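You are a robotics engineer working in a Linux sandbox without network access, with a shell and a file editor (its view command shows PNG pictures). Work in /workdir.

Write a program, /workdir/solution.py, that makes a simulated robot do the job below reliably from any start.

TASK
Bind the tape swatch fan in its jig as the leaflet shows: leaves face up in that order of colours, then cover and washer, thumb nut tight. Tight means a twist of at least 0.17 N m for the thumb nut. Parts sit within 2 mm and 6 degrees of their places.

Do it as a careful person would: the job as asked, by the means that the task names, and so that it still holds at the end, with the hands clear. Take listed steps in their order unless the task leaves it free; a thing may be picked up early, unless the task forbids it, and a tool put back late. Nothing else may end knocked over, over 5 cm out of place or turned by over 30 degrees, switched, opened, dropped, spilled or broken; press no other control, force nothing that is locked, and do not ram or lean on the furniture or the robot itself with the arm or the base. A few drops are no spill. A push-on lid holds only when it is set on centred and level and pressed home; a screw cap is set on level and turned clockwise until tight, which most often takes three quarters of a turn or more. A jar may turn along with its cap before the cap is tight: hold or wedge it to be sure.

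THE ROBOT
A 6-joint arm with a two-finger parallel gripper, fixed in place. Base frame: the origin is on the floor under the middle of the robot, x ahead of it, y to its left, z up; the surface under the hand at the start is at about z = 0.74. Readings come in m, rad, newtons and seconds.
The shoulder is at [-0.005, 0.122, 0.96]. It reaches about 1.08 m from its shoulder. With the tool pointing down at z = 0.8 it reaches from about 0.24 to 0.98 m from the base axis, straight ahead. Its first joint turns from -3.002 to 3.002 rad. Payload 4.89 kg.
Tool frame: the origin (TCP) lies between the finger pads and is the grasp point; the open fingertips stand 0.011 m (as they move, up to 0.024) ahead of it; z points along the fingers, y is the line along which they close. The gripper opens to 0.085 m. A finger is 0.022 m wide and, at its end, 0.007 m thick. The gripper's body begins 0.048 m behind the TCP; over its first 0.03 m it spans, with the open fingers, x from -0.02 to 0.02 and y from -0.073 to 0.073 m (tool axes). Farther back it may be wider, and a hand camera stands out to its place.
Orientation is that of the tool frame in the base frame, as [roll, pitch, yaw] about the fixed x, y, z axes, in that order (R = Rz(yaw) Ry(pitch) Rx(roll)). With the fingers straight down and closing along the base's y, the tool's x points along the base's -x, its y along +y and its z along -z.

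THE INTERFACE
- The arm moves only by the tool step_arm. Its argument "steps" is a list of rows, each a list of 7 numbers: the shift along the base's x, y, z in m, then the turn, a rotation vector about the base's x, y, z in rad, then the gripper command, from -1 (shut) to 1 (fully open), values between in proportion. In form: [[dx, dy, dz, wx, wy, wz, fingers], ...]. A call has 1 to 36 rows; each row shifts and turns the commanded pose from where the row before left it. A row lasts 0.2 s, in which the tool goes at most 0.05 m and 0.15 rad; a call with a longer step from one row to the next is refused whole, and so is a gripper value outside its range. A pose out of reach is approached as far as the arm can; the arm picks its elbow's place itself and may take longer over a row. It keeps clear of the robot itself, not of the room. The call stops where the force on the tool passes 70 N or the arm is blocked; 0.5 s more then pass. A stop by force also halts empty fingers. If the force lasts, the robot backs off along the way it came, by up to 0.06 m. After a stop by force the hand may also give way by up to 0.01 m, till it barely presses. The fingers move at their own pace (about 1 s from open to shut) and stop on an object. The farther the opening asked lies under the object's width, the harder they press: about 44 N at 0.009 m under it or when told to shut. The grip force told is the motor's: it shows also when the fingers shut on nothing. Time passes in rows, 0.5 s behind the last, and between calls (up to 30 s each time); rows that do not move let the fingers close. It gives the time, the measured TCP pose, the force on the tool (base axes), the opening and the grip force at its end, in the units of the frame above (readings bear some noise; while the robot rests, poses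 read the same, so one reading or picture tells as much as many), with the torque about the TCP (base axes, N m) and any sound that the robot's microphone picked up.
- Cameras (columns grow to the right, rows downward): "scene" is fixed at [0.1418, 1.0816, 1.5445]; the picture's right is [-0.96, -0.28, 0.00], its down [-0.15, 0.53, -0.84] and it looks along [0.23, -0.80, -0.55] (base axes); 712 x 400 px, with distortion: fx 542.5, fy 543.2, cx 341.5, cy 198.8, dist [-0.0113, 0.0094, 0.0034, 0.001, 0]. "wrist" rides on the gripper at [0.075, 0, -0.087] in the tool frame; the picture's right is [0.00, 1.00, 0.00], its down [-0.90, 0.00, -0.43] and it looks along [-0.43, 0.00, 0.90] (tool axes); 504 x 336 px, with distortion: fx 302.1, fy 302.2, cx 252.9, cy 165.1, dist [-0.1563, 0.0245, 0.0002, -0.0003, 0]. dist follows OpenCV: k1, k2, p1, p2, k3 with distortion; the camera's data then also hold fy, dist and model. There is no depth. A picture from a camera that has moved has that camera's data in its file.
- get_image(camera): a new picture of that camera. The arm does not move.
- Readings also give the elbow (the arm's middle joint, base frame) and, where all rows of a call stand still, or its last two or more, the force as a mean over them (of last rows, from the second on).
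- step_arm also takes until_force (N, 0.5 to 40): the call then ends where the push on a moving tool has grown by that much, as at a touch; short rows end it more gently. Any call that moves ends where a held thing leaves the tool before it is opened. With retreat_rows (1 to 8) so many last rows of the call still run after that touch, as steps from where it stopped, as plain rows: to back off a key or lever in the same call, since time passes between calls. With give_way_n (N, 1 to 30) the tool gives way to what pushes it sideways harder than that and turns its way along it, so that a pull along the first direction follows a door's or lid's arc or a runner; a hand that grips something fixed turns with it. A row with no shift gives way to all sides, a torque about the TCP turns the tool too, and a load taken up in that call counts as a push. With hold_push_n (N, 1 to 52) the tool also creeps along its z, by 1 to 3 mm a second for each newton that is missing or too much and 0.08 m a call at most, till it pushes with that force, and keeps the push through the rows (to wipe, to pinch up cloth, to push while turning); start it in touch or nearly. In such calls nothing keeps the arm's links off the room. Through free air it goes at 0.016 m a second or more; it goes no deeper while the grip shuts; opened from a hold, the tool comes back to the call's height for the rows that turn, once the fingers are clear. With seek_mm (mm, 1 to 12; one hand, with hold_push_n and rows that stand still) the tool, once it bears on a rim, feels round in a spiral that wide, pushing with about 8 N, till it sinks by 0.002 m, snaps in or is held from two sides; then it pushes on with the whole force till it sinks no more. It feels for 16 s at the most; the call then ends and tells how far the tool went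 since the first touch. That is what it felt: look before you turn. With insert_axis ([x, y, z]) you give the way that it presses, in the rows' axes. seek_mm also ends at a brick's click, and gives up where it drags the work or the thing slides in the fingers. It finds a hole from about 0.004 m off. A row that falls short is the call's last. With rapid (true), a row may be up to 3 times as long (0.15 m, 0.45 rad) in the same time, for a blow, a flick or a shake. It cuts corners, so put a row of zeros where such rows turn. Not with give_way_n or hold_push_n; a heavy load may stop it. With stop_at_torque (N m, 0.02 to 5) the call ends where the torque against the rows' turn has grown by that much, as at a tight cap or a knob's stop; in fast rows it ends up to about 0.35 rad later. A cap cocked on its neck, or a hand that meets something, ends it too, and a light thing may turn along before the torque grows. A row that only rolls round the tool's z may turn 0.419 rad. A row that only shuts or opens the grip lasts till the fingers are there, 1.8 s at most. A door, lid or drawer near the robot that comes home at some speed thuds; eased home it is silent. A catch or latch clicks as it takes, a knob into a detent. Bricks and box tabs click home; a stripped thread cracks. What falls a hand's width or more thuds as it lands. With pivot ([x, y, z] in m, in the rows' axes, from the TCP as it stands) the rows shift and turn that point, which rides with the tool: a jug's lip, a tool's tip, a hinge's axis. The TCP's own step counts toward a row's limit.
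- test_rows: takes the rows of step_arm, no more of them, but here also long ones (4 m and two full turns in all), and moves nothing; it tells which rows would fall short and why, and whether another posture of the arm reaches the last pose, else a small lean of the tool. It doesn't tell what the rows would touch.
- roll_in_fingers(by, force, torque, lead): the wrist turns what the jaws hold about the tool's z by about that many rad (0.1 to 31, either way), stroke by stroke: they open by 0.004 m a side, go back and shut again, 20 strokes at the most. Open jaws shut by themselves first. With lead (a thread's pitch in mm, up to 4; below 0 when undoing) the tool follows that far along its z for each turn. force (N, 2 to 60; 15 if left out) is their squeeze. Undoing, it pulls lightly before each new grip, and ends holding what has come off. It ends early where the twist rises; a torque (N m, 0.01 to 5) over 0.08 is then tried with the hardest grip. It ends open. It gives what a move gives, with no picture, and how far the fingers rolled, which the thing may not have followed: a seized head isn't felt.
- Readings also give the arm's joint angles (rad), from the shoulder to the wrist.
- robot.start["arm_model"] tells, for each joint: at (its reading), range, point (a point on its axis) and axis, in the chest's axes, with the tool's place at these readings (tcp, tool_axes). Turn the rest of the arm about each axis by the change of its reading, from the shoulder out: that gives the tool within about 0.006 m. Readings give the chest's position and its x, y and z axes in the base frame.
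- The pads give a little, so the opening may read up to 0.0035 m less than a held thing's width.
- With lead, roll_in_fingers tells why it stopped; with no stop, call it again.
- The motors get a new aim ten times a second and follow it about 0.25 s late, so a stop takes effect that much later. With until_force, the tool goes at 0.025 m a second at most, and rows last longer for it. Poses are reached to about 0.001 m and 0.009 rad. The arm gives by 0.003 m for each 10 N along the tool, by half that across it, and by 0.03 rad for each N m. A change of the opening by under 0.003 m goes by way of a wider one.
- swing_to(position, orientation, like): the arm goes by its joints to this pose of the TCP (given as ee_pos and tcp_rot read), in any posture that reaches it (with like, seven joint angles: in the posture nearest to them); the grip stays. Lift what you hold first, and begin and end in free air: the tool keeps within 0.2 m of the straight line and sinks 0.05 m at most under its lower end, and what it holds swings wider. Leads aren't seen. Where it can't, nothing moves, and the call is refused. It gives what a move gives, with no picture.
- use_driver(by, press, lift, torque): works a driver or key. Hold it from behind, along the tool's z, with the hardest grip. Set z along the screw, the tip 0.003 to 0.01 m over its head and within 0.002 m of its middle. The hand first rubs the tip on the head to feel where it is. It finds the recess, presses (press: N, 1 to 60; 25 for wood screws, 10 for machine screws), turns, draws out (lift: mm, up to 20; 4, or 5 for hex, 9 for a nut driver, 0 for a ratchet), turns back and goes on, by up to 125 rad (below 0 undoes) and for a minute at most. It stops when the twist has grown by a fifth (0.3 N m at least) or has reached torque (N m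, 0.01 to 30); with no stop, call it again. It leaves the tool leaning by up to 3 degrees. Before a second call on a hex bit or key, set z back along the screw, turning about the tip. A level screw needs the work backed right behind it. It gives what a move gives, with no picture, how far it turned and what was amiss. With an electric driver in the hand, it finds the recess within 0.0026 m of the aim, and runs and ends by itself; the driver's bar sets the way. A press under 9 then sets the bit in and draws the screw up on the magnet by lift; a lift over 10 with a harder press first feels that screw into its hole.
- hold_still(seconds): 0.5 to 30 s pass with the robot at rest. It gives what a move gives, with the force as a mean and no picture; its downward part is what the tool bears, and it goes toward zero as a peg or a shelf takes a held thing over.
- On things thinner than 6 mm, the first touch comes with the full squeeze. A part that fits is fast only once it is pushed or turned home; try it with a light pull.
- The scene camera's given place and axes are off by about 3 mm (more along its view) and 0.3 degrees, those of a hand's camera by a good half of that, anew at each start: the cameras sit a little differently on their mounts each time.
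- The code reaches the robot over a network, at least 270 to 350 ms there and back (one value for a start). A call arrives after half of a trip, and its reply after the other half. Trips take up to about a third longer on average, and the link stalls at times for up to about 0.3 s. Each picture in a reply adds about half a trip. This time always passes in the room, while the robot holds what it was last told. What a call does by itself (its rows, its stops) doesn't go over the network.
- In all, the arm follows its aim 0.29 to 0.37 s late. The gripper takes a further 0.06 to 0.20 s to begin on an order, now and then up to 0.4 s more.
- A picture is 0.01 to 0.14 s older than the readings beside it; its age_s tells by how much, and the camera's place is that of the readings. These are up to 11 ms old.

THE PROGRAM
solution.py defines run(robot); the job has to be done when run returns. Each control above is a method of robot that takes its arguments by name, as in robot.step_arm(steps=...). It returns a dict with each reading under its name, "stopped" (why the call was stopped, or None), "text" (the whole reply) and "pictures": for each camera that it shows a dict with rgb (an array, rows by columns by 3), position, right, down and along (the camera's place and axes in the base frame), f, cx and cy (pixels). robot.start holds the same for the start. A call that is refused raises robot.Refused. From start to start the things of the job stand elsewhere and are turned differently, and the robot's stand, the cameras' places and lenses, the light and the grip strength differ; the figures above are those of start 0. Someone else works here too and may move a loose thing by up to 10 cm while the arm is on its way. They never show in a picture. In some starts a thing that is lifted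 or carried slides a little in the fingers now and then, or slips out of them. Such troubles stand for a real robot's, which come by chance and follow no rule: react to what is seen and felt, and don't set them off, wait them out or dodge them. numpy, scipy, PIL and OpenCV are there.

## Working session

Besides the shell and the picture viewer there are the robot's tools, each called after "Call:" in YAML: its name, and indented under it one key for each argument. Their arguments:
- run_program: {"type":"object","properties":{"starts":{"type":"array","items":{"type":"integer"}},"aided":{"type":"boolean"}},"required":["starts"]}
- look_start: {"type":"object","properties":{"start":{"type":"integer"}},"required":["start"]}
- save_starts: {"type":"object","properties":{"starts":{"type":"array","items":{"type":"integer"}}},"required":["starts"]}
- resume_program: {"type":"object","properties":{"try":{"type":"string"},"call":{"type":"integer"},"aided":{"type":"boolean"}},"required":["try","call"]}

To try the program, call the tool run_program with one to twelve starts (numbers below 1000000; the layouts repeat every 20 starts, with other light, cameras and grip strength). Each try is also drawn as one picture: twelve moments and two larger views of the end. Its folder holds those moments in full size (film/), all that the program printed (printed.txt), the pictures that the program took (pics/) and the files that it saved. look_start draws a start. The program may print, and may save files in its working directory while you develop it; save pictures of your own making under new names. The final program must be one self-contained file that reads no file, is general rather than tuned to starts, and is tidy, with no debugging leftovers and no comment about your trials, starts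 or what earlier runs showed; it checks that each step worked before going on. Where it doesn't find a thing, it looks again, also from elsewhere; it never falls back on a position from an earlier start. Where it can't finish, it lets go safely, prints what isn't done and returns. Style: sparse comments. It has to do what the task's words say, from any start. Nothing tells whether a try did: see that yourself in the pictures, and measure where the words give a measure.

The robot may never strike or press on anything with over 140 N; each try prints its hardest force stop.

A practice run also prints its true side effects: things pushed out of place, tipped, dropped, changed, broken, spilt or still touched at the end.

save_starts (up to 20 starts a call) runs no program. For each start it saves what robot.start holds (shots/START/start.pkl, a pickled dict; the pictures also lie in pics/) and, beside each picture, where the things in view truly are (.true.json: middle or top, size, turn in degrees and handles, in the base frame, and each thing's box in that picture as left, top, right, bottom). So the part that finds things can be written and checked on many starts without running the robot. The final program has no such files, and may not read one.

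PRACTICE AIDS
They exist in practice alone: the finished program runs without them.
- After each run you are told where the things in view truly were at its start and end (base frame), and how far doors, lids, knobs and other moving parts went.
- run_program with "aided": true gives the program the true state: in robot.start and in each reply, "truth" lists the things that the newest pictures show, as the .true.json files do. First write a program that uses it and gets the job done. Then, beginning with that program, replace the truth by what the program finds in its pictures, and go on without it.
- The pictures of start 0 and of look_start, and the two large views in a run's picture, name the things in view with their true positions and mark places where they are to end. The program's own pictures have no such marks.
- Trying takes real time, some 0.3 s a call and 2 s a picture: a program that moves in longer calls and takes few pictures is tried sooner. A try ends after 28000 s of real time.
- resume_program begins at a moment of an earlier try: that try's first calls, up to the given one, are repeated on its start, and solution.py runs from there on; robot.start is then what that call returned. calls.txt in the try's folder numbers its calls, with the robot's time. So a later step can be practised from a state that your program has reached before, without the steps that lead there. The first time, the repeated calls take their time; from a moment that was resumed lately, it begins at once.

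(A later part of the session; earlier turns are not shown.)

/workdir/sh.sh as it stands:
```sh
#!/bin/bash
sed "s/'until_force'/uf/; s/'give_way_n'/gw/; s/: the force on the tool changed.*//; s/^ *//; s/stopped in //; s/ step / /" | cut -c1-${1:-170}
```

```bash
cd /workdir; d=$(ls -d runs/* | tail -1); echo $d; grep "find_jig =\|measure_post =" $d/log.txt; awk '/> locate nut/,0' $d/log.txt | grep -v "picture\|^joint\|^chest\|^elbow\|^> meas\|TEXT" | ./sh.sh 230
```

```text
runs/016_start22
  < measure_post = [view11, view12, view13] post [507.17 -90.14 797.  ] in jig [54.09 -0.33 42.  ]
  < find_jig = True (506.9,-144.2,755.0 y90.1 p0.0 r0.0) mount [-0.9   0.78 -0.43 -4.28  2.63 -1.89]
> locate nut
> inspect nut (332.7,-222.7,750.5 y-0.1 p23.0 r4.7)
#27 t77.0 n7  (334.0,-261.8,839.8 y89.9 p0.1 r-0.0) F[-0.5, 0.4, -0.1] T[0.02, 0.03, 0.0] gap85.3  
< fit_part view14 nut = [(333.6,-222.1,750.9 y-6.3 p-5.6 r-6.1), 0.9211] 
< inspect = (333.6,-222.1,750.9 y-6.3 p-5.6 r-6.1) 
< locate = (333.6,-222.1,750.9 y-6.3 p-5.6 r-6.1) 
> pick nut (333.6,-222.1,750.9 y-6.3 p-5.6 r-6.1)
> reach_around nut (333.6,-222.1,750.9 y-6.3 p-5.6 r-6.1) (334.1,-222.8,762.7 y90.0 p0.0 r0.0) 0.0384 True
#29 t80.2 n2  (333.8,-223.2,829.1 y89.9 p0.1 r-0.3) F[-0.6, 1.0, 0.1] T[0.0, 0.01, 0.01] gap38.4  
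#30 t83.3 n11 {uf: 5} (333.7,-223.2,778.3 y89.9 p-0.3 r0.1) F[-1.1, -0.2, 0.2] T[0.02, 0.0, 0.01] gap38.4  
#31 t86.8 n14 {uf: 4} (333.0,-223.5,762.3 y89.9 p-0.3 r-0.0) F[0.2, 0.0, 1.1] T[0.01, -0.01, 0.02] gap38.4 STOP row 13
#32 t88.0 n1  (333.0,-223.5,763.8 y89.9 p-0.3 r0.1) F[-0.5, -0.1, -0.9] T[-0.06, -0.02, -0.02] gap38.4  
< reach_around = True 
#33 t89.8 n1  (333.0,-223.5,764.1 y89.9 p-0.3 r0.1) F[0.6, 0.7, 0.2] T[0.01, 0.01, 0.03] gap24.8  
#34 t91.4 n3  (332.9,-223.1,774.6 y89.9 p-0.3 r0.1) F[0.6, 0.3, -0.1] T[-0.03, -0.02, 0.02] gap24.8  
#35 t93.3 n4  (332.9,-223.2,839.4 y89.9 p-0.4 r0.1) F[-0.3, -0.6, -0.2] T[0.0, -0.01, 0.02] gap24.8  
=== offset 2.2
#36 t96.4 n10  (505.2,-90.2,833.7 y89.8 p0.2 r0.1) F[0.3, -0.5, 0.2] T[0.02, 0.03, 0.01] gap24.8  
< measure_held = None (1.5,0.3,-11.9 y-0.1 p6.6 r-0.5)
#38 t98.5 n2  (506.1,-91.3,825.3 y90.3 p0.0 r-0.2) F[-0.9, -0.9, -1.1] T[0.01, -0.01, 0.03] gap24.8  
#39 t99.7 n1  (505.3,-91.6,824.8 y90.2 p0.0 r-0.1) F[0.0, 0.4, -1.0] T[0.03, 0.0, 0.0] gap24.8  
#40 t100.8 n1  (505.3,-91.6,824.8 y90.2 p0.0 r-0.1) F[-0.5, 0.8, -0.7] T[0.03, -0.03, 0.03] gap24.8  
#41 t102.0 n1  (505.3,-90.2,824.7 y90.2 p0.0 r-0.1) F[0.5, 0.3, -0.3] T[-0.02, 0.01, 0.03] gap24.8  
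#42 t103.2 n1  (505.2,-91.7,824.6 y90.2 p0.0 r-0.1) F[0.4, 0.0, -0.7] T[-0.01, 0.01, -0.03] gap24.8  
#43 t104.4 n1  (504.7,-90.9,825.2 y90.2 p0.0 r-0.1) F[-0.6, -0.3, -0.4] T[0.01, -0.04, -0.01] gap24.8  
#44 t105.6 n1  (504.8,-91.1,825.0 y90.2 p0.0 r-0.1) F[-0.5, 0.5, 0.1] T[-0.04, 0.0, 0.0] gap24.8  
#45 t108.6 n9 {uf: 4} (506.6,-90.9,818.3 y90.2 p0.2 r-0.3) F[1.8, -1.9, -0.8] T[-0.07, -0.12, -0.02] gap24.8 STOP row 9
TRUTH [([0.507, -0.09, 0.8], 121.0, 1)]
#47 t112.4 n12  (506.3,-90.4,818.5 y-64.0 p-0.2 r0.3) F[3.0, 0.2, 0.1] T[0.0, -0.11, -0.34] gap24.8  
#48 t114.8 n6 {'hold_push_n': 4} (507.1,-90.8,818.0 y-131.8 p0.1 r0.0) F[3.8, 0.2, 5.2] T[0.01, -0.08, 0.02] gap24.8  
TRUTH [([0.507, -0.091, 0.8], 57.0, 1)]
#50 t117.7 n6 {'hold_push_n': 4} (506.1,-90.9,818.3 y159.4 p0.1 r-0.1) F[1.5, 0.3, 5.0] T[0.09, -0.01, 0.05] gap24.4  
TRUTH [([0.506, -0.091, 0.8], -11.0, 2)]
#52 t120.3 n6 {'hold_push_n': 4} (506.6,-90.9,817.4 y90.4 p-0.1 r-0.5) F[4.0, -0.5, 2.0] T[-0.01, -0.14, 0.02] gap24.4  
TRUTH [([0.507, -0.091, 0.799], -78.0, 1)]
#54 t122.9 n6 {'hold_push_n': 4} (506.6,-91.1,817.1 y21.7 p-0.2 r-0.1) F[4.1, -0.7, 3.6] T[-0.08, -0.12, 0.01] gap24.4  
TRUTH [([0.507, -0.091, 0.799], -146.0, 1)]
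#56 t125.4 n5 {uf: 5} (505.4,-91.1,819.3 y21.6 p-0.4 r-0.1) F[0.7, 0.8, -1.1] T[0.05, -0.14, -0.01] gap24.4  
ENGAGED False
#57 t126.8 n2  (505.2,-91.1,840.0 y21.7 p-0.2 r-0.1) F[0.8, 0.4, -1.3] T[0.06, 0.02, -0.01] gap24.4  
=== offset 1.5
#58 t129.9 n11  (507.2,-90.8,833.3 y89.6 p-0.1 r0.1) F[-0.4, -0.5, -0.7] T[0.0, 0.04, -0.03] gap24.4  
< measure_held = None (0.7,0.3,-12.0 y0.1 p3.6 r-0.6)
#60 t132.3 n2  (506.6,-91.2,825.1 y90.0 p0.2 r-0.2) F[0.4, -0.8, -1.0] T[0.05, -0.04, -0.04] gap24.4  
#61 t133.5 n1  (506.4,-90.8,824.9 y90.0 p0.4 r-0.4) F[1.6, -1.3, -1.6] T[-0.08, -0.05, 0.0] gap24.4  
#62 t134.7 n1  (506.2,-90.6,824.8 y90.0 p0.4 r-0.4) F[2.1, -0.8, 0.2] T[-0.02, -0.15, -0.02] gap24.4  
#63 t135.9 n1  (505.7,-89.9,825.2 y90.1 p0.4 r-0.4) F[1.6, -1.9, -1.8] T[-0.02, -0.11, 0.0] gap24.4  
#64 t137.0 n1  (505.9,-89.8,825.3 y90.1 p0.3 r-0.3) F[1.2, 0.4, 0.1] T[-0.02, -0.09, 0.06] gap24.4  
#65 t138.2 n1  (505.6,-90.1,825.3 y90.1 p0.2 r-0.5) F[2.7, 0.6, 0.3] T[0.07, -0.15, -0.01] gap24.4  
#66 t140.3 n9 {uf: 4} (506.5,-90.4,823.2 y90.0 p0.4 r-0.5) F[1.7, -1.7, 0.6] T[-0.08, -0.1, 0.03] gap24.4 STOP row 6
TRUTH [([0.507, -0.091, 0.805], -77.0, 2)]
#68 t144.1 n12  (505.7,-90.3,824.0 y-63.9 p0.1 r0.1) F[1.9, -0.9, 3.7] T[0.0, -0.1, -0.01] gap23.9  
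#69 t146.3 n6 {'hold_push_n': 4} (505.4,-90.0,823.9 y-132.3 p0.3 r-0.3) F[0.4, -1.0, 3.2] T[0.03, 0.02, 0.03] gap23.9  
TRUTH [([0.506, -0.09, 0.806], 62.0, 3)]
#71 t148.9 n6 {'hold_push_n': 4} (505.3,-89.9,824.1 y158.8 p0.2 r-0.4) F[0.0, 0.6, 3.8] T[0.09, 0.05, 0.01] gap23.9  
TRUTH [([0.505, -0.09, 0.806], -7.0, 3)]
#73 t151.6 n6 {'hold_push_n': 4} (506.6,-90.8,821.0 y89.8 p0.2 r-0.2) F[2.6, 0.4, 0.3] T[0.03, -0.23, 0.05] gap23.9  
TRUTH [([0.507, -0.091, 0.803], -76.0, 2)]
#75 t154.2 n6 {'hold_push_n': 4} (506.9,-91.0,819.4 y21.1 p-0.1 r-0.8) F[5.9, -0.3, 3.0] T[-0.2, -0.26, 0.02] gap23.9  
TRUTH [([0.507, -0.091, 0.801], -144.0, 2)]
#77 t156.7 n5 {uf: 5} (506.0,-91.1,821.1 y20.7 p0.1 r-0.2) F[2.4, -1.7, -2.8] T[-0.1, -0.19, 0.02] gap24.4  
ENGAGED False
#78 t157.9 n1  (505.0,-90.2,839.8 y20.9 p0.3 r0.1) F[0.0, 0.4, -0.8] T[-0.01, -0.01, 0.01] gap24.4  
=== offset 0.8
#79 t161.1 n11  (507.3,-90.5,833.0 y90.1 p0.3 r-0.0) F[0.1, -0.2, -1.4] T[0.01, -0.02, -0.02] gap24.4  
< measure_held = None (-0.0,0.6,-12.5 y-0.3 p3.4 r-1.2)
#81 t163.3 n2  (507.1,-89.9,825.8 y90.1 p-0.5 r-0.1) F[-0.3, 0.3, -0.7] T[0.02, -0.01, -0.01] gap24.4  
#82 t165.5 n9 {uf: 4} (507.1,-89.8,823.1 y90.1 p-0.4 r-0.1) F[0.3, 0.2, 0.1] T[-0.01, 0.0, 0.03] gap23.7 STOP row 7
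TRUTH [([0.507, -0.09, 0.805], -75.0, 3)]
#84 t169.4 n12  (506.9,-89.7,823.6 y-63.8 p0.0 r0.1) F[1.2, -0.4, 1.7] T[0.02, -0.07, 0.0] gap23.7  
#85 t171.7 n6 {'hold_push_n': 4} (506.6,-89.7,823.6 y-132.5 p0.0 r-0.4) F[-0.7, 0.7, 3.4] T[0.13, 0.13, 0.04] gap23.7  
TRUTH [([0.506, -0.09, 0.806], 62.0, 2)]
#87 t174.3 n6 {'hold_push_n': 4} (507.3,-89.6,824.0 y158.9 p-0.3 r-0.3) F[-0.2, 0.9, 3.3] T[0.15, 0.03, 0.05] gap23.7  
TRUTH [([0.507, -0.089, 0.806], -6.0, 2)]
#89 t177.0 n6 {'hold_push_n': 4} (507.8,-89.8,823.6 y89.8 p-0.6 r0.1) F[0.9, -0.2, 2.2] T[0.11, -0.01, 0.0] gap23.7  
TRUTH [([0.508, -0.09, 0.806], -75.0, 0)]
#91 t179.6 n6 {'hold_push_n': 4} (507.5,-89.6,823.3 y21.1 p-0.4 r0.1) F[0.3, 0.1, 1.8] T[0.02, -0.03, 0.03] gap23.7  
TRUTH [([0.508, -0.09, 0.805], -144.0, 0)]
#93 t182.1 n5 {uf: 5} (507.1,-89.6,825.8 y21.1 p-0.4 r0.2) F[0.5, -0.7, -1.4] T[0.02, -0.04, -0.02] gap23.7  
ENGAGED False
#94 t183.4 n1  (507.3,-89.7,840.2 y21.1 p-0.4 r0.2) F[-0.2, -0.8, -0.6] T[-0.03, 0.04, 0.01] gap23.7  
=== offset 0
#95 t186.5 n11  (507.1,-89.6,834.1 y90.0 p-0.1 r-0.3) F[-1.1, -0.3, -0.4] T[0.02, 0.02, 0.03] gap23.7  
< measure_held = None (1.0,0.7,-12.0 y-0.2 p5.9 r-0.8)
#97 t188.8 n2  (507.9,-90.6,824.5 y90.0 p0.2 r0.1) F[0.0, -0.2, -0.8] T[0.03, -0.01, -0.02] gap23.7  
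#98 t191.3 n8 {uf: 4} (508.1,-90.4,817.2 y89.9 p0.2 r0.1) F[-0.1, 0.1, -1.1] T[-0.03, 0.0, 0.0] gap23.7  
TRUTH [([0.508, -0.091, 0.799], -75.0, 1)]
#100 t195.2 n12  (507.7,-90.6,817.6 y-64.2 p0.1 r0.1) F[-0.1, 0.7, -0.3] T[0.02, 0.02, -0.01] gap23.7  
#101 t197.4 n6 {'hold_push_n': 4} (507.9,-90.7,817.3 y-132.7 p0.2 r0.2) F[0.0, 0.0, 1.9] T[0.01, -0.01, 0.03] gap23.7  
TRUTH [([0.508, -0.091, 0.799], 62.0, 0)]
#103 t200.0 n6 {'hold_push_n': 4} (508.0,-90.7,817.1 y158.6 p0.2 r0.2) F[-0.5, 1.0, 3.4] T[0.07, 0.0, 0.03] gap23.7  
TRUTH [([0.508, -0.091, 0.799], -6.0, 0)]
#105 t202.7 n6 {'hold_push_n': 4} (507.9,-90.6,816.9 y89.8 p0.2 r0.2) F[0.4, 0.4, 2.7] T[0.03, -0.01, 0.03] gap23.7  
TRUTH [([0.508, -0.091, 0.799], -75.0, 0)]
#107 t205.5 n6 {'hold_push_n': 4} (507.9,-90.7,816.8 y21.1 p0.2 r0.1) F[-1.0, 0.1, 3.1] T[-0.02, 0.01, 0.02] gap23.7  
TRUTH [([0.508, -0.091, 0.799], -144.0, 0)]
#109 t208.0 n5 {uf: 5} (507.7,-90.6,818.9 y21.0 p0.2 r0.2) F[-0.1, -0.3, -1.5] T[-0.01, 0.01, 0.0] gap23.7  
ENGAGED False
#110 t248.5 roll n0 {'by': 8, 'force': 15, 'torque': 0.25, 'lead': 0.8} (508.0,-91.5,818.5 y102.9 p-0.3 r0.6) F[0.7, 0.3, -0.3] T[-0.01, 0.0, 0.03] gap36.4  {'fingers rolled': 7.994, 'strokes': 4}
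-0.14]
torque: [-0.01, 0.0, 0.03]
finger_gap: 0.0364
grip_force: 0.0
fingers rolled: 7.994
strokes: 4
TRUTH [([0.508, -0.09, 0.798], 118.0, 0)]
#112 t280.7 roll n0 {'by': 8, 'force': 15, 'torque': 0.25, 'lead': 0.8} (509.6,-91.8,818.8 y4.5 p0.5 r0.5) F[-0.3, 0.4, -0.6] T[-0.03, 0.03, 0.01] gap37.0  {'fingers rolled': 7.994, 'strokes': 4}
0.2]
torque: [-0.03, 0.03, 0.01]
finger_gap: 0.037
grip_force: 0.0
fingers rolled: 7.994
strokes: 4
TRUTH [([0.509, -0.091, 0.796], 19.0, 0)]
#114 t321.2 roll n0 {'by': 8, 'force': 15, 'torque': 0.25, 'lead': 0.8} (508.9,-91.2,820.4 y85.8 p-0.8 r0.2) F[-0.7, -0.6, -0.9] T[-0.01, 0.02, -0.02] gap37.0  {'fingers rolled': 7.994, 'strokes': 4}
0.02]
torque: [-0.01, 0.02, -0.02]
finger_gap: 0.037
grip_force: 0.0
fingers rolled: 7.994
strokes: 4
TRUTH [([0.509, -0.091, 0.795], -80.0, 0)]
#116 t363.3 roll n0 {'by': 8, 'force': 15, 'torque': 0.25, 'lead': 0.8} (508.4,-91.3,821.1 y168.0 p-0.7 r-1.2) F[0.6, 0.0, -0.2] T[-0.03, 0.0, -0.02] gap37.0  {'fingers rolled': 7.994, 'strokes': 5}
06]
torque: [-0.03, 0.0, -0.02]
finger_gap: 0.037
grip_force: 0.0
fingers rolled: 7.994
strokes: 5
TRUTH [([0.509, -0.091, 0.794], -177.0, 0)]
PRINT The swatch fan is bound.
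```

```bash
cd /workdir && ls && wc -l src/*.py && cat src/10_head.py && cat src/30_arm.py
```

```text
ba0.py
base.py
base2.py
core.py
dv.py
ed.py
ex.py
geo.py
m2.npy
m6.npy
mk.sh
mont.py
pics
res.py
runs
sh.sh
shots
show.py
solution.py
src
start0
t1.py
t2.py
t3.py
t4.py
t5.py
t6.py
t7.py
t8.py
v
x1.py
  140 src/10_head.py
  486 src/20_view.py
   82 src/30_arm.py
   85 src/40_bench.py
  331 src/50_job.py
  105 src/90_dev.py
 1229 total
"""Binds the tape swatch fan: leaves in the leaflet's order, cover, washer, thumb nut."""
import cv2
import numpy as np
from scipy import ndimage
from scipy.optimize import least_squares, linear_sum_assignment
from scipy.spatial.transform import Rotation

MM = 1e-3
DEG = np.pi / 180
UP = np.array([0.0, 0.0, 1.0])
WORK_AREA = np.array([[0.22, -0.70], [1.02, 0.50]])
TABLE = 0.74
HOVER = TABLE + 0.10
SURVEY_HEIGHT = TABLE + 0.34

# The hand's frame is the tool's with z up, so that a hand pointing down is level.
TOOL_IN_HAND = np.diag([1.0, -1.0, -1.0, 1.0])
SHOULDER = np.array([-0.005, 0.122])
LENS, LENS_AXIS = np.array([0.075, 0, 0.087]), np.array([-0.43, 0, -0.90])
WIDE, FINGER_WIDTH, FINGER_THICKNESS = 85 * MM, 22 * MM, 7 * MM
# Spheres (x, y, z, radius) that enclose the fingers, gripper body, camera and wrist.
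HAND_SPHERES = np.array([[0, -30, -8, 18], [0, 30, -8, 18], [0, -45, 25, 25], [0, 45, 25, 25],
                         [0, -50, 62, 30], [0, 50, 62, 30], [78, 0, 100, 38], [0, 0, 150, 62],
                         [0, 0, 240, 80]]) * MM

# Part frames have their origin in the middle of the top face; a leaf's x points to its hole.
LEAF_LENGTH, LEAF_WIDTH, LEAF_CORNER = 140 * MM, 45 * MM, 7 * MM
HOLE_X, HOLE_RADIUS = 54.1 * MM, 3.5 * MM
THICKNESS = {"cover": 4 * MM, "washer": 2 * MM, "nut": 12 * MM}
DISC_RADIUS = {"washer": 11 * MM, "nut": 12.2 * MM}
BORE_RADIUS = {"washer": 3.2 * MM, "nut": 3.0 * MM}
GRIP_DEPTH = {"washer": 6 * MM, "nut": 9 * MM}
SEARCH = np.array([[0, 0], [0, 0], [0.8, 0], [-0.8, 0], [0, 0.8], [0, -0.8], [1.5, 0], [-1.5, 0]]) * MM
CHAMFER = {"washer": 0.0, "nut": 1.5 * MM}

# The jig's frame lies on the back board's top face, x towards the post.
BOARD_HEIGHT, PLATE_HEIGHT = 15 * MM, 8 * MM
POST_HEIGHT, POST_RADIUS = 42 * MM, 2.5 * MM
SCREWS = np.array([[x, y, -6.5] for x in (-90, 90) for y in (-35, 35)]) * MM
PINS = np.array([[-50, y, 35] for y in (-26, 26)]) * MM
RAIL_X, RAIL_HEIGHT = 44 * MM, 12 * MM

LEAFLET_WIDTH, LEAFLET_HEIGHT, LEAFLET_DEPTH, LEAFLET_SLOPE = 0.42, 0.265, 0.195, 62 * DEG
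FIRST_PANEL, PANEL_PITCH = np.array([0.231, 0.162, 0]), np.array([0.086, 0.081, 0])

# Colours as (log R/G, log B/G) after white balance.
COLOURS = {
    "red": (1.08, -0.08), "orange": (0.68, -0.85), "yellow": (0.21, -1.27),
    "green": (-0.59, -0.69), "teal": (-0.92, 0.0), "blue": (-0.37, 0.66),
    "purple": (0.34, 0.69), "pink": (0.55, 0.17), "brown": (0.38, -0.31),
}
WOOD = np.array([0.22, -0.44])
SHADES = {**COLOURS, "board": (0.35, -0.38), "nut": (0.26, -1.08), "cover": (0, 0), "washer": (0, 0)}


class Unfinished(Exception):
    """The job cannot be carried on."""


class Setback(Exception):
    """A step did not work and may be tried afresh."""


def thickness(name):
    return THICKNESS.get(name, 3 * MM)


def width(name):
    return 2 * DISC_RADIUS[name] if name in DISC_RADIUS else LEAF_WIDTH


def hole_of(name):
    return np.array([0.0 if name in DISC_RADIUS else HOLE_X, 0, -thickness(name) / 2])


def frame(position=(0, 0, 0), yaw=0.0, pitch=0.0, roll=0.0):
    pose = np.eye(4)
    pose[:3, :3] = Rotation.from_euler("xyz", [roll, pitch, yaw]).as_matrix()
    pose[:3, 3] = position
    return pose


def nudged(pose, change):
    """The pose shifted and turned along its own axes."""
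    step = np.eye(4)
    step[:3, :3] = Rotation.from_rotvec(change[3:]).as_matrix()
    step[:3, 3] = change[:3]
    return pose @ step


def raised(pose, height):
    return frame(height * UP) @ pose


def at_height(pose, z):
    return raised(pose, z - pose[2, 3])


def carry(pose, points):
    return np.asarray(points, float) @ pose[:3, :3].T + pose[:3, 3]


def local(pose, points):
    return (np.asarray(points, float) - pose[:3, 3]) @ pose[:3, :3]


def apart(pose, other):
    """The level distance between two poses."""
    return np.linalg.norm(pose[:2, 3] - other[:2, 3])


def heading(pose):
    return np.arctan2(pose[1, 0], pose[0, 0])


def tilt(pose):
    return np.arccos(min(1.0, abs(pose[2, 2])))


def wrap(angle):
    return (angle + np.pi) % (2 * np.pi) - np.pi


def patch(x_range, y_range, step, z=0.0):
    """A grid of points over a rectangle, as rows by columns by 3."""
    x, y = np.meshgrid(np.arange(x_range[0], x_range[1] + step / 2, step),
                       np.arange(y_range[0], y_range[1] + step / 2, step))
    return np.stack([x, y, np.full_like(x, z)], axis=-1)


def box(x_range, y_range, z_range):
    return np.array([[x, y, z] for x in x_range for y in y_range for z in z_range])


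def finger_reach(gap):
    """How far the fingertips stand ahead of the TCP."""
    return np.interp(gap, [0.021, 0.025, 0.045, 0.0575, 0.068, 0.085],
                     [0.024, 0.0237, 0.022, 0.0195, 0.017, 0.011])




class Arm:
    """Moves the hand by poses and keeps the newest readings."""

    def __init__(self, robot):
        self.robot, self.reading = robot, robot.start
        self.camera = Camera()
        self.opening = WIDE

    @property
    def hand(self):
        return frame(self.reading["ee_pos"], *self.reading["tcp_rot"][::-1]) @ TOOL_IN_HAND

    @property
    def gap(self):
        return self.reading["finger_gap"]

    def look(self):
        picture = self.robot.get_image(camera="wrist")["pictures"]["wrist"]
        return View(picture, self.camera, self.hand @ TOOL_IN_HAND, self.gap)

    @staticmethod
    def _bearing(pose):
        x, y = carry(pose, 0.25 * UP)[:2] - SHOULDER
        return np.arctan2(y, x)

    def _coordinates(self, pose, near=None):
        """Position, yaw, pitch and roll, with the yaw counted within the wrist's range."""
        roll, pitch, yaw = Rotation.from_matrix(pose[:3, :3]).as_euler("xyz")
        if near is not None:
            return np.r_[pose[:3, 3], near + wrap(yaw - near), pitch, roll]
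        middle = self._bearing(pose) + np.pi
        return np.r_[pose[:3, 3], middle + np.clip(wrap(yaw - middle), -3.0, 3.0), pitch, roll]

    def _run(self, rows, **options):
        grip = min(1.0, 2 * self.opening / WIDE - 1)
        for first in range(0, len(rows), 36):
            steps = [[*map(float, row), float(grip)] for row in rows[first:first + 36]]
            self.reading = self.robot.step_arm(steps=steps, **options)
            if self.reading["stopped"]:
                return False
        return True

    def move(self, *poses, stride=45 * MM, rest=0, **options):
        """Goes through the poses, stride a row. Tells whether it got through without a stop."""
        joints, last = self.reading["joint angles"], self.hand
        here, rows = self._coordinates(last, joints[0] + np.pi - joints[-1]), []
        for pose in poses:
            there = self._coordinates(pose)
            count = max(np.linalg.norm(there[:3] - here[:3]) / stride, np.linalg.norm(there[3:] - here[3:]) / 0.13)
            for values in np.linspace(here, there, int(count) + 2)[1:]:
                step = frame(values[:3], *values[3:])
                turn = Rotation.from_matrix(step[:3, :3] @ last[:3, :3].T).as_rotvec()
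                rows.append(np.r_[step[:3, 3] - last[:3, 3], turn])
                last = step
            here = there
        return self._run(rows + [np.zeros(6)] * rest, **options)

    def centre(self, point, target, tolerance):
        """Shifts the hand level till its point is over the target. Short steps allow for the joints' play."""
        for _ in range(6):
            miss = (target - carry(self.hand, point)) * [1, 1, 0]
            if np.linalg.norm(miss) < tolerance:
                return
            self._run([np.r_[miss - 0.4 * np.clip(miss, -1 * MM, 1 * MM), 0, 0, 0]])

    def lower(self, z, stride, force, **options):
        """Goes straight down to the height z. Tells whether it got there without a touch."""
        return self.move(at_height(self.hand, z), stride=stride, until_force=force, **options)

    def rise(self, z):
        if self.hand[2, 3] < z - 1 * MM:
            self.move(at_height(self.hand, z), stride=20 * MM)

    def grip(self, opening):
        self.opening = opening
        self._run([np.zeros(6)])

    def roll(self, **options):
        self.reading = self.robot.roll_in_fingers(**options)
        self.opening = self.gap
```

```bash
cd /workdir && cat src/50_job.py
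```

```text
def aimed_at(point, yaw, pitch, distance):
    """The hand's pose from which its camera looks straight at the point."""
    hand = frame(yaw=yaw, pitch=pitch)
    return frame(point - carry(hand, LENS + distance * LENS_AXIS)) @ hand


class Job:
    def __init__(self, robot):
        self.arm, self.bench = Arm(robot), Bench()
        self.order = None
        self.held = self.in_hand = None

    # Getting about

    def travel(self, hand, opening=None):
        self.arm.rise(HOVER - 0.01)
        if opening is not None:
            self.arm.opening = opening
        stride = 25 * MM if self.held else 45 * MM
        arrived = self.arm.move(*self.bench.route(self.arm.hand, hand), stride=stride, rest=1)
        self.check_hold()
        if not arrived:
            raise Setback(f"the arm was stopped on its way: {self.arm.reading['stopped']}")

    def look_from(self, hand, opening=None):
        self.travel(hand, opening)
        return self.arm.look()

    def check_hold(self):
        name = self.held
        if name and self.arm.gap < 1 * MM:
            x, y, _ = carry(self.arm.hand, self.in_hand[:3, 3])
            self.bench.places[name], self.held = frame((x, y, TABLE + 10 * MM), heading(self.arm.hand)), None
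            raise Setback(f"the {name} slipped out of the fingers")

    # Finding things

    def survey(self, round_number=0):
        """Views of the whole table; later rounds look from other places and sides."""
        x, yaw, shift = [(0.58, 90, 0.0), (0.50, 270, -0.08), (0.68, 90, -0.08)][round_number % 3]
        hands = [frame((x, y + shift, SURVEY_HEIGHT), yaw * DEG, -0.2) for y in (0.22, 0.03, -0.16, -0.35)]
        if apart(self.arm.hand, hands[-1]) < apart(self.arm.hand, hands[0]):
            hands.reverse()
        return [self.look_from(hand, WIDE) for hand in hands]

    def get_bearings(self):
        for round_number in range(3):
            views = self.survey(round_number)
            self.arm.camera.balance(views)
            score, self.bench.leaflet = spot_leaflet(views)
            if score > 0.35 and self.read_order(views) and self.find_jig(views):
                break
        else:
            raise Unfinished("the jig was not found" if self.order else "the leaflet could not be read")
        for name in self.order:
            for _, pose in self.sightings(name, views)[:1]:
                self.bench.places[name] = pose
                if name not in DISC_RADIUS:
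                    self.bench.racked[name] = pose

    def read_order(self, views):
        for distance, height in ((0.42, 0.24), (0.36, 0.27)):
            if self.order:
                break
            middle = carry(self.bench.leaflet @ frame(pitch=-LEAFLET_SLOPE), (height, 0, 0))
            view = self.look_from(aimed_at(middle, heading(self.bench.leaflet) + np.pi, 25 * DEG, distance), WIDE)
            self.bench.leaflet = spot_leaflet(views + [view])[1]
            colours = read_leaflet(view, self.bench.leaflet)
            self.order = colours and colours + ["cover", "washer", "nut"]
        return self.order is not None

    def find_jig(self, views):
        """Measures the jig from several sides, which also tells how the camera sits on the hand."""
        bench = self.bench
        spots = [spot for view in views for spot in spot_shapes(view, "board", TABLE + BOARD_HEIGHT, nest_shape, 0.09)
                 if bench.shows(view, spot[1])]
        for _, jig in sorted(spots, key=lambda spot: -spot[0])[:3]:
            hands = [aimed_at(jig[:3, 3], heading(jig) + yaw * DEG, pitch * DEG, 0.21)
                     for yaw, pitch in ((180, -5), (90, -25), (90, 10), (0, 10), (0, -10))]
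            close = [self.look_from(hand, WIDE) for hand in hands if bench.clearance(hand) > 15 * MM]
            bench.jig, screws = calibrate(self.arm.camera, close, jig, (3 * MM, 0.3 * DEG))
            if screws >= 7:
                ends = [bench.jig, bench.jig @ frame(yaw=np.pi)]
                fits = [fit_post(close, carry(end, (HOLE_X, 0, POST_HEIGHT)), 3 * MM) for end in ends]
                bench.jig, (post, _) = max(zip(ends, fits), key=lambda pair: pair[1][1])
                bench.post = post[:3, 3]
                jig, screws = calibrate(self.arm.camera, close[-2:] + self.measure_post(), bench.jig, (1e-6, 1e-6))
                bench.jig = jig if screws >= 4 else bench.jig
                return True
            self.arm.camera.mount = np.zeros(6)
        return False

    def measure_post(self):
        """Finds the post with the hand held as it will be for threading."""
        bench = self.bench
        over = at_height(frame(bench.post, heading(bench.jig)), HOVER - 8 * MM)
        views = [self.look_from(over @ frame((x * MM, y * MM, 0)), WIDE) for x, y in ((-40, -25), (-40, 25), (-5, 0))]
        post, support = fit_post(views, bench.post, bench.stack_top - bench.jig[2, 3] + 3 * MM)
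        if support > 0.3:
            bench.post = post[:3, 3]
        return views

    def fit_part(self, view, name, guess):
        """The part's pose near guess, and from 0 to 1 how sure that is."""
        if name in DISC_RADIUS:
            pose, support = fit_disc(view, name, guess, [4 * MM, 4 * MM, 8 * MM, 20 * DEG, 20 * DEG, 1e-4])
            face = view.sample(view.likeness(name), carry(pose, ring(0.7 * DISC_RADIUS[name], 24)[0][None]))[0]
            return pose, support * min(1.0, face.mean() / 0.6)
        pose, support = fit_leaf(view, name, guess)
        return pose, leaf_merit(view, name, pose, support, self.bench.post)

    def sightings(self, name, views):
        """Places where the views may show the part, likeliest first: (merit, pose) pairs."""
        found = []
        for view in views:
            if name in DISC_RADIUS:
                spots = spot_discs(view, name, TABLE + 14 * MM)
            else:
                spots = spot_shapes(view, name, TABLE + 14 * MM, leaf_shape, 0.085, 3)
            for score, guess in spots:
                if score > 0.25 and self.bench.shows(view, guess):
                    pose, merit = self.fit_part(view, name, guess)
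                    found.append((score * merit, pose))
        found.sort(key=lambda pair: -pair[0])
        return [(merit, pose) for index, (merit, pose) in enumerate(found)
                if merit > 0.12 and all(apart(pose, other) > 0.02 for _, other in found[:index])]

    def inspect(self, name, guess):
        """Looks closely where the part is thought to be, following it if it lies aside. Gives its pose or None."""
        for _ in range(3):
            hand = self.bench.grasps(name, guess)[0][0]
            hand = frame([*guess[:2, 3], max(HOVER, guess[2, 3] + 0.065)], heading(hand))
            if name in DISC_RADIUS:
                hand = hand @ frame((-40 * MM, 0, 0))
            while self.bench.clearance(hand) < 5 * MM:
                hand = frame(-5 * MM * self.bench.leaflet[:3, 0]) @ hand
            view = self.look_from(hand, WIDE if self.bench.clearance(hand) > 20 * MM else 60 * MM)
            pose, merit = self.fit_part(view, name, guess)
            if merit < 0.65:
                others = [self.fit_part(view, name, other) for _, other in self.sightings(name, [view])[:2]]
                pose, merit = max([(pose, merit)] + others, key=lambda pair: pair[1])
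            if merit < 0.3:
                return None
            turned = name not in DISC_RADIUS and abs(wrap(heading(pose) - heading(hand))) > 15 * DEG
            if merit > 0.55 and apart(pose, guess) < 15 * MM and not turned:
                return pose
            guess = pose
        return pose if merit > 0.5 else None

    def locate(self, name):
        places = self.bench.places
        pose = self.inspect(name, places.pop(name)) if name in places else None
        for round_number in range(3):
            if pose is None:
                views = self.survey(round_number)
                for _, guess in self.sightings(name, views)[:3]:
                    pose = self.inspect(name, guess) if pose is None else pose
        if pose is None:
            raise Unfinished(f"the {name} is nowhere to be seen")
        places[name] = pose
        return pose

    # Handling

    def pick(self, name, pose):
        arm, blocked = self.arm, []
        for hand, opening, scant in self.bench.grasps(name, pose):
            if any(np.abs(hand - other).max() < (0.6 if name in DISC_RADIUS else 11 * MM) for other in blocked):
                continue
            if self.reach_around(name, pose, hand, opening, scant):
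                break
            blocked.append(hand)
            if len(blocked) == 3:
                raise Setback(f"the fingers found no room around the {name}")
        else:
            raise Setback(f"the fingers found no room around the {name}")
        arm.grip(0.0)
        if abs(arm.gap - width(name)) > 3.5 * MM:
            arm.grip(opening)
            raise Setback(f"the fingers missed the {name}")
        self.held, self.in_hand = name, np.linalg.inv(arm.hand) @ pose
        arm.move(raised(arm.hand, 10 * MM), stride=5 * MM)
        arm.rise(HOVER)
        self.check_hold()

    def reach_around(self, name, pose, hand, opening, scant):
        """Brings the open fingers down beside the part. Tells whether they got deep enough."""
        arm = self.arm
        self.travel(at_height(hand, max(HOVER - 0.01, hand[2, 3] + 0.04)), opening)
        above = hand @ frame((0, 0, 14 * MM))
        if not arm.move(above, stride=5 * MM, until_force=5):
            return False
        arm.centre((0, 0, 0), above[:3, 3], 0.8 * MM)
        stretch = finger_reach(width(name)) - finger_reach(opening)
        beyond = stretch + 3 * MM if scant else 0.0
        depth = local(hand, arm.hand[:3, 3])[2]
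        if not arm.move(arm.hand @ frame((0, 0, -depth - beyond)), stride=1.5 * MM, until_force=4):
            arm.move(raised(arm.hand, stretch + 0.3 * MM))
        elif scant:
            arm.move(raised(arm.hand, beyond))
        tips = arm.hand[2, 3] - finger_reach(width(name))
        return tips < hand[2, 3] - finger_reach(width(name)) + max(0.5 * thickness(name), 1.2 * MM) \
            or tips < pose[2, 3] - thickness(name)

    def measure_held(self, depth_slack):
        """Updates how the held part sits in the hand."""
        name, view, hand = self.held, self.arm.look(), self.arm.hand
        guess = hand @ frame((self.in_hand[0, 3], 0, self.in_hand[2, 3]))
        if name in DISC_RADIUS:
            pose, support = fit_disc(view, name, guess, [4 * MM, 1 * MM, depth_slack, 2 * DEG, 15 * DEG, 1e-4])
        else:
            slack = [6 * MM, 2 * MM, 3 * MM, 3 * DEG, 8 * DEG, 2 * DEG]
            pose, support = fit_outline([view], [leaf_colouring(view, name, guess)], leaf_outline, guess, slack,
                                        (14, 8, 5, 3, 2))
        if support < 0.45 or tilt(np.linalg.inv(hand) @ pose) > 15 * DEG or abs(self.arm.gap - width(name)) > 3.5 * MM:
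            raise Setback(f"the {name} sits badly in the fingers")
        self.in_hand = np.linalg.inv(hand) @ pose

    def hand_for(self, pose):
        """The hand's pose that brings the held part's hole to where it is in pose."""
        hole = hole_of(self.held)
        roll, pitch, yaw = Rotation.from_matrix(self.in_hand[:3, :3]).as_euler("xyz")
        skew = frame(yaw=yaw, pitch=pitch * (abs(pitch) > 2.5 * DEG), roll=roll * (abs(roll) > 2.5 * DEG))
        hand = pose if self.held in DISC_RADIUS else pose @ np.linalg.inv(skew)
        return frame(carry(pose, hole) - carry(hand @ self.in_hand, hole)) @ hand

    def line_up(self, shift, depth_slack):
        """Brings the held part's hole just over the post's top. Gives the hand's height at which they meet."""
        arm, name = self.arm, self.held
        self.check_hold()
        self.measure_held(depth_slack)
        on_post = at_height(self.bench.seat(name), self.bench.post[2] + thickness(name)) @ frame([*shift, 0])
        meeting = self.hand_for(on_post)
        arm.move(raised(meeting, 4 * MM), stride=5 * MM)
        arm.centre(carry(self.in_hand, hole_of(name)), carry(on_post, hole_of(name)), 0.35 * MM)
        return meeting[2, 3]

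    def thread(self, name):
        """Lowers the held part over the post, as far as the fingers allow."""
        arm, bench = self.arm, self.bench
        seat = bench.seat(name)
        self.travel(self.hand_for(at_height(seat, bench.post[2] + thickness(name) + 12 * MM)))
        tips_down = bench.stack_top + finger_reach(width(name)) + 1 * MM
        depth_slack = 1.5 * MM
        for shift in SEARCH:
            meeting = self.line_up(shift, depth_slack)
            if name == "nut":
                raise Unfinished("test")
            arm.lower(max(meeting - 8 * MM, tips_down), 1.5 * MM, 5, give_way_n=1.5)
            self.check_hold()
            if arm.hand[2, 3] < max(meeting - 5 * MM, tips_down + 1.5 * MM):
                break
            if name in DISC_RADIUS:
                self.in_hand[2, 3], depth_slack = bench.post[2] + thickness(name) - arm.hand[2, 3] - 0.5 * MM, 0.4 * MM
            arm.rise(meeting + 7 * MM)
        else:
            raise Setback(f"the {name} did not go over the post")
        bench.places[name] = seat
        lowest = max(self.hand_for(raised(seat, 1 * MM))[2, 3], tips_down)
        for _ in range(3):
            if arm.hand[2, 3] > lowest + 2 * MM:
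                arm.lower(lowest, 3 * MM, 6, give_way_n=1.5)

    def let_go(self):
        self.arm.grip(width(self.held) + 11 * MM)
        self.held = None
        self.arm.rise(HOVER - 0.01)

    def set_down(self):
        """Puts the held part down flat: a leaf back on its rack, a disc on the middle of the stack."""
        name, bench = self.held, self.bench
        rest = bench.racked.get(name, at_height(bench.jig, bench.stack_top + thickness(name)))
        self.travel(at_height(self.hand_for(rest), HOVER))
        self.arm.lower(self.hand_for(rest)[2, 3] - 2 * MM, 2 * MM, 4)
        bench.places[name] = rest
        self.let_go()

    def is_seated(self, name, pose):
        seat = self.bench.seat(name)
        turned = name not in DISC_RADIUS and abs(wrap(heading(pose) - heading(seat))) > 3 * DEG
        return apart(pose, seat) < 2.5 * MM and abs(pose[2, 3] - seat[2, 3]) < 3.5 * MM and not turned

    def tighten(self):
        for _ in range(3):
            self.arm.roll(by=31, force=15, torque=0.25, lead=0.8)
            self.held = None

    def mount(self, name):
        """Gets one part to its place, whatever befalls it on the way."""
        for _ in range(8):
            try:
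                if self.held:
                    self.set_down()
                pose = self.locate(name)
                if self.is_seated(name, pose):
                    self.bench.stack.append(name)
                    return
                self.pick(name, pose)
                self.thread(name)
                if name == "nut":
                    self.tighten()
                else:
                    self.let_go()
            except Setback as setback:
                print(f"Trying again: {setback}.")
        raise Unfinished(f"the {name} could not be put in its place")

    def do(self):
        self.get_bearings()
        for name in self.order:
            if name == "washer":
                self.measure_post()
            self.mount(name)

    def withdraw(self):
        if self.held:
            self.set_down()
        self.arm.rise(HOVER + 0.04)


def run(robot):
    job = Job(robot)
    try:
        job.do()
        print("The swatch fan is bound.")
    except (Unfinished, Setback, robot.Refused) as trouble:
        left = [name for name in job.order or ["leaves", "cover", "washer", "nut"] if name not in job.bench.stack]
        print(f"Not finished: {trouble}. Not in place: {', '.join(left)}.")
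    #job.withdraw()
```

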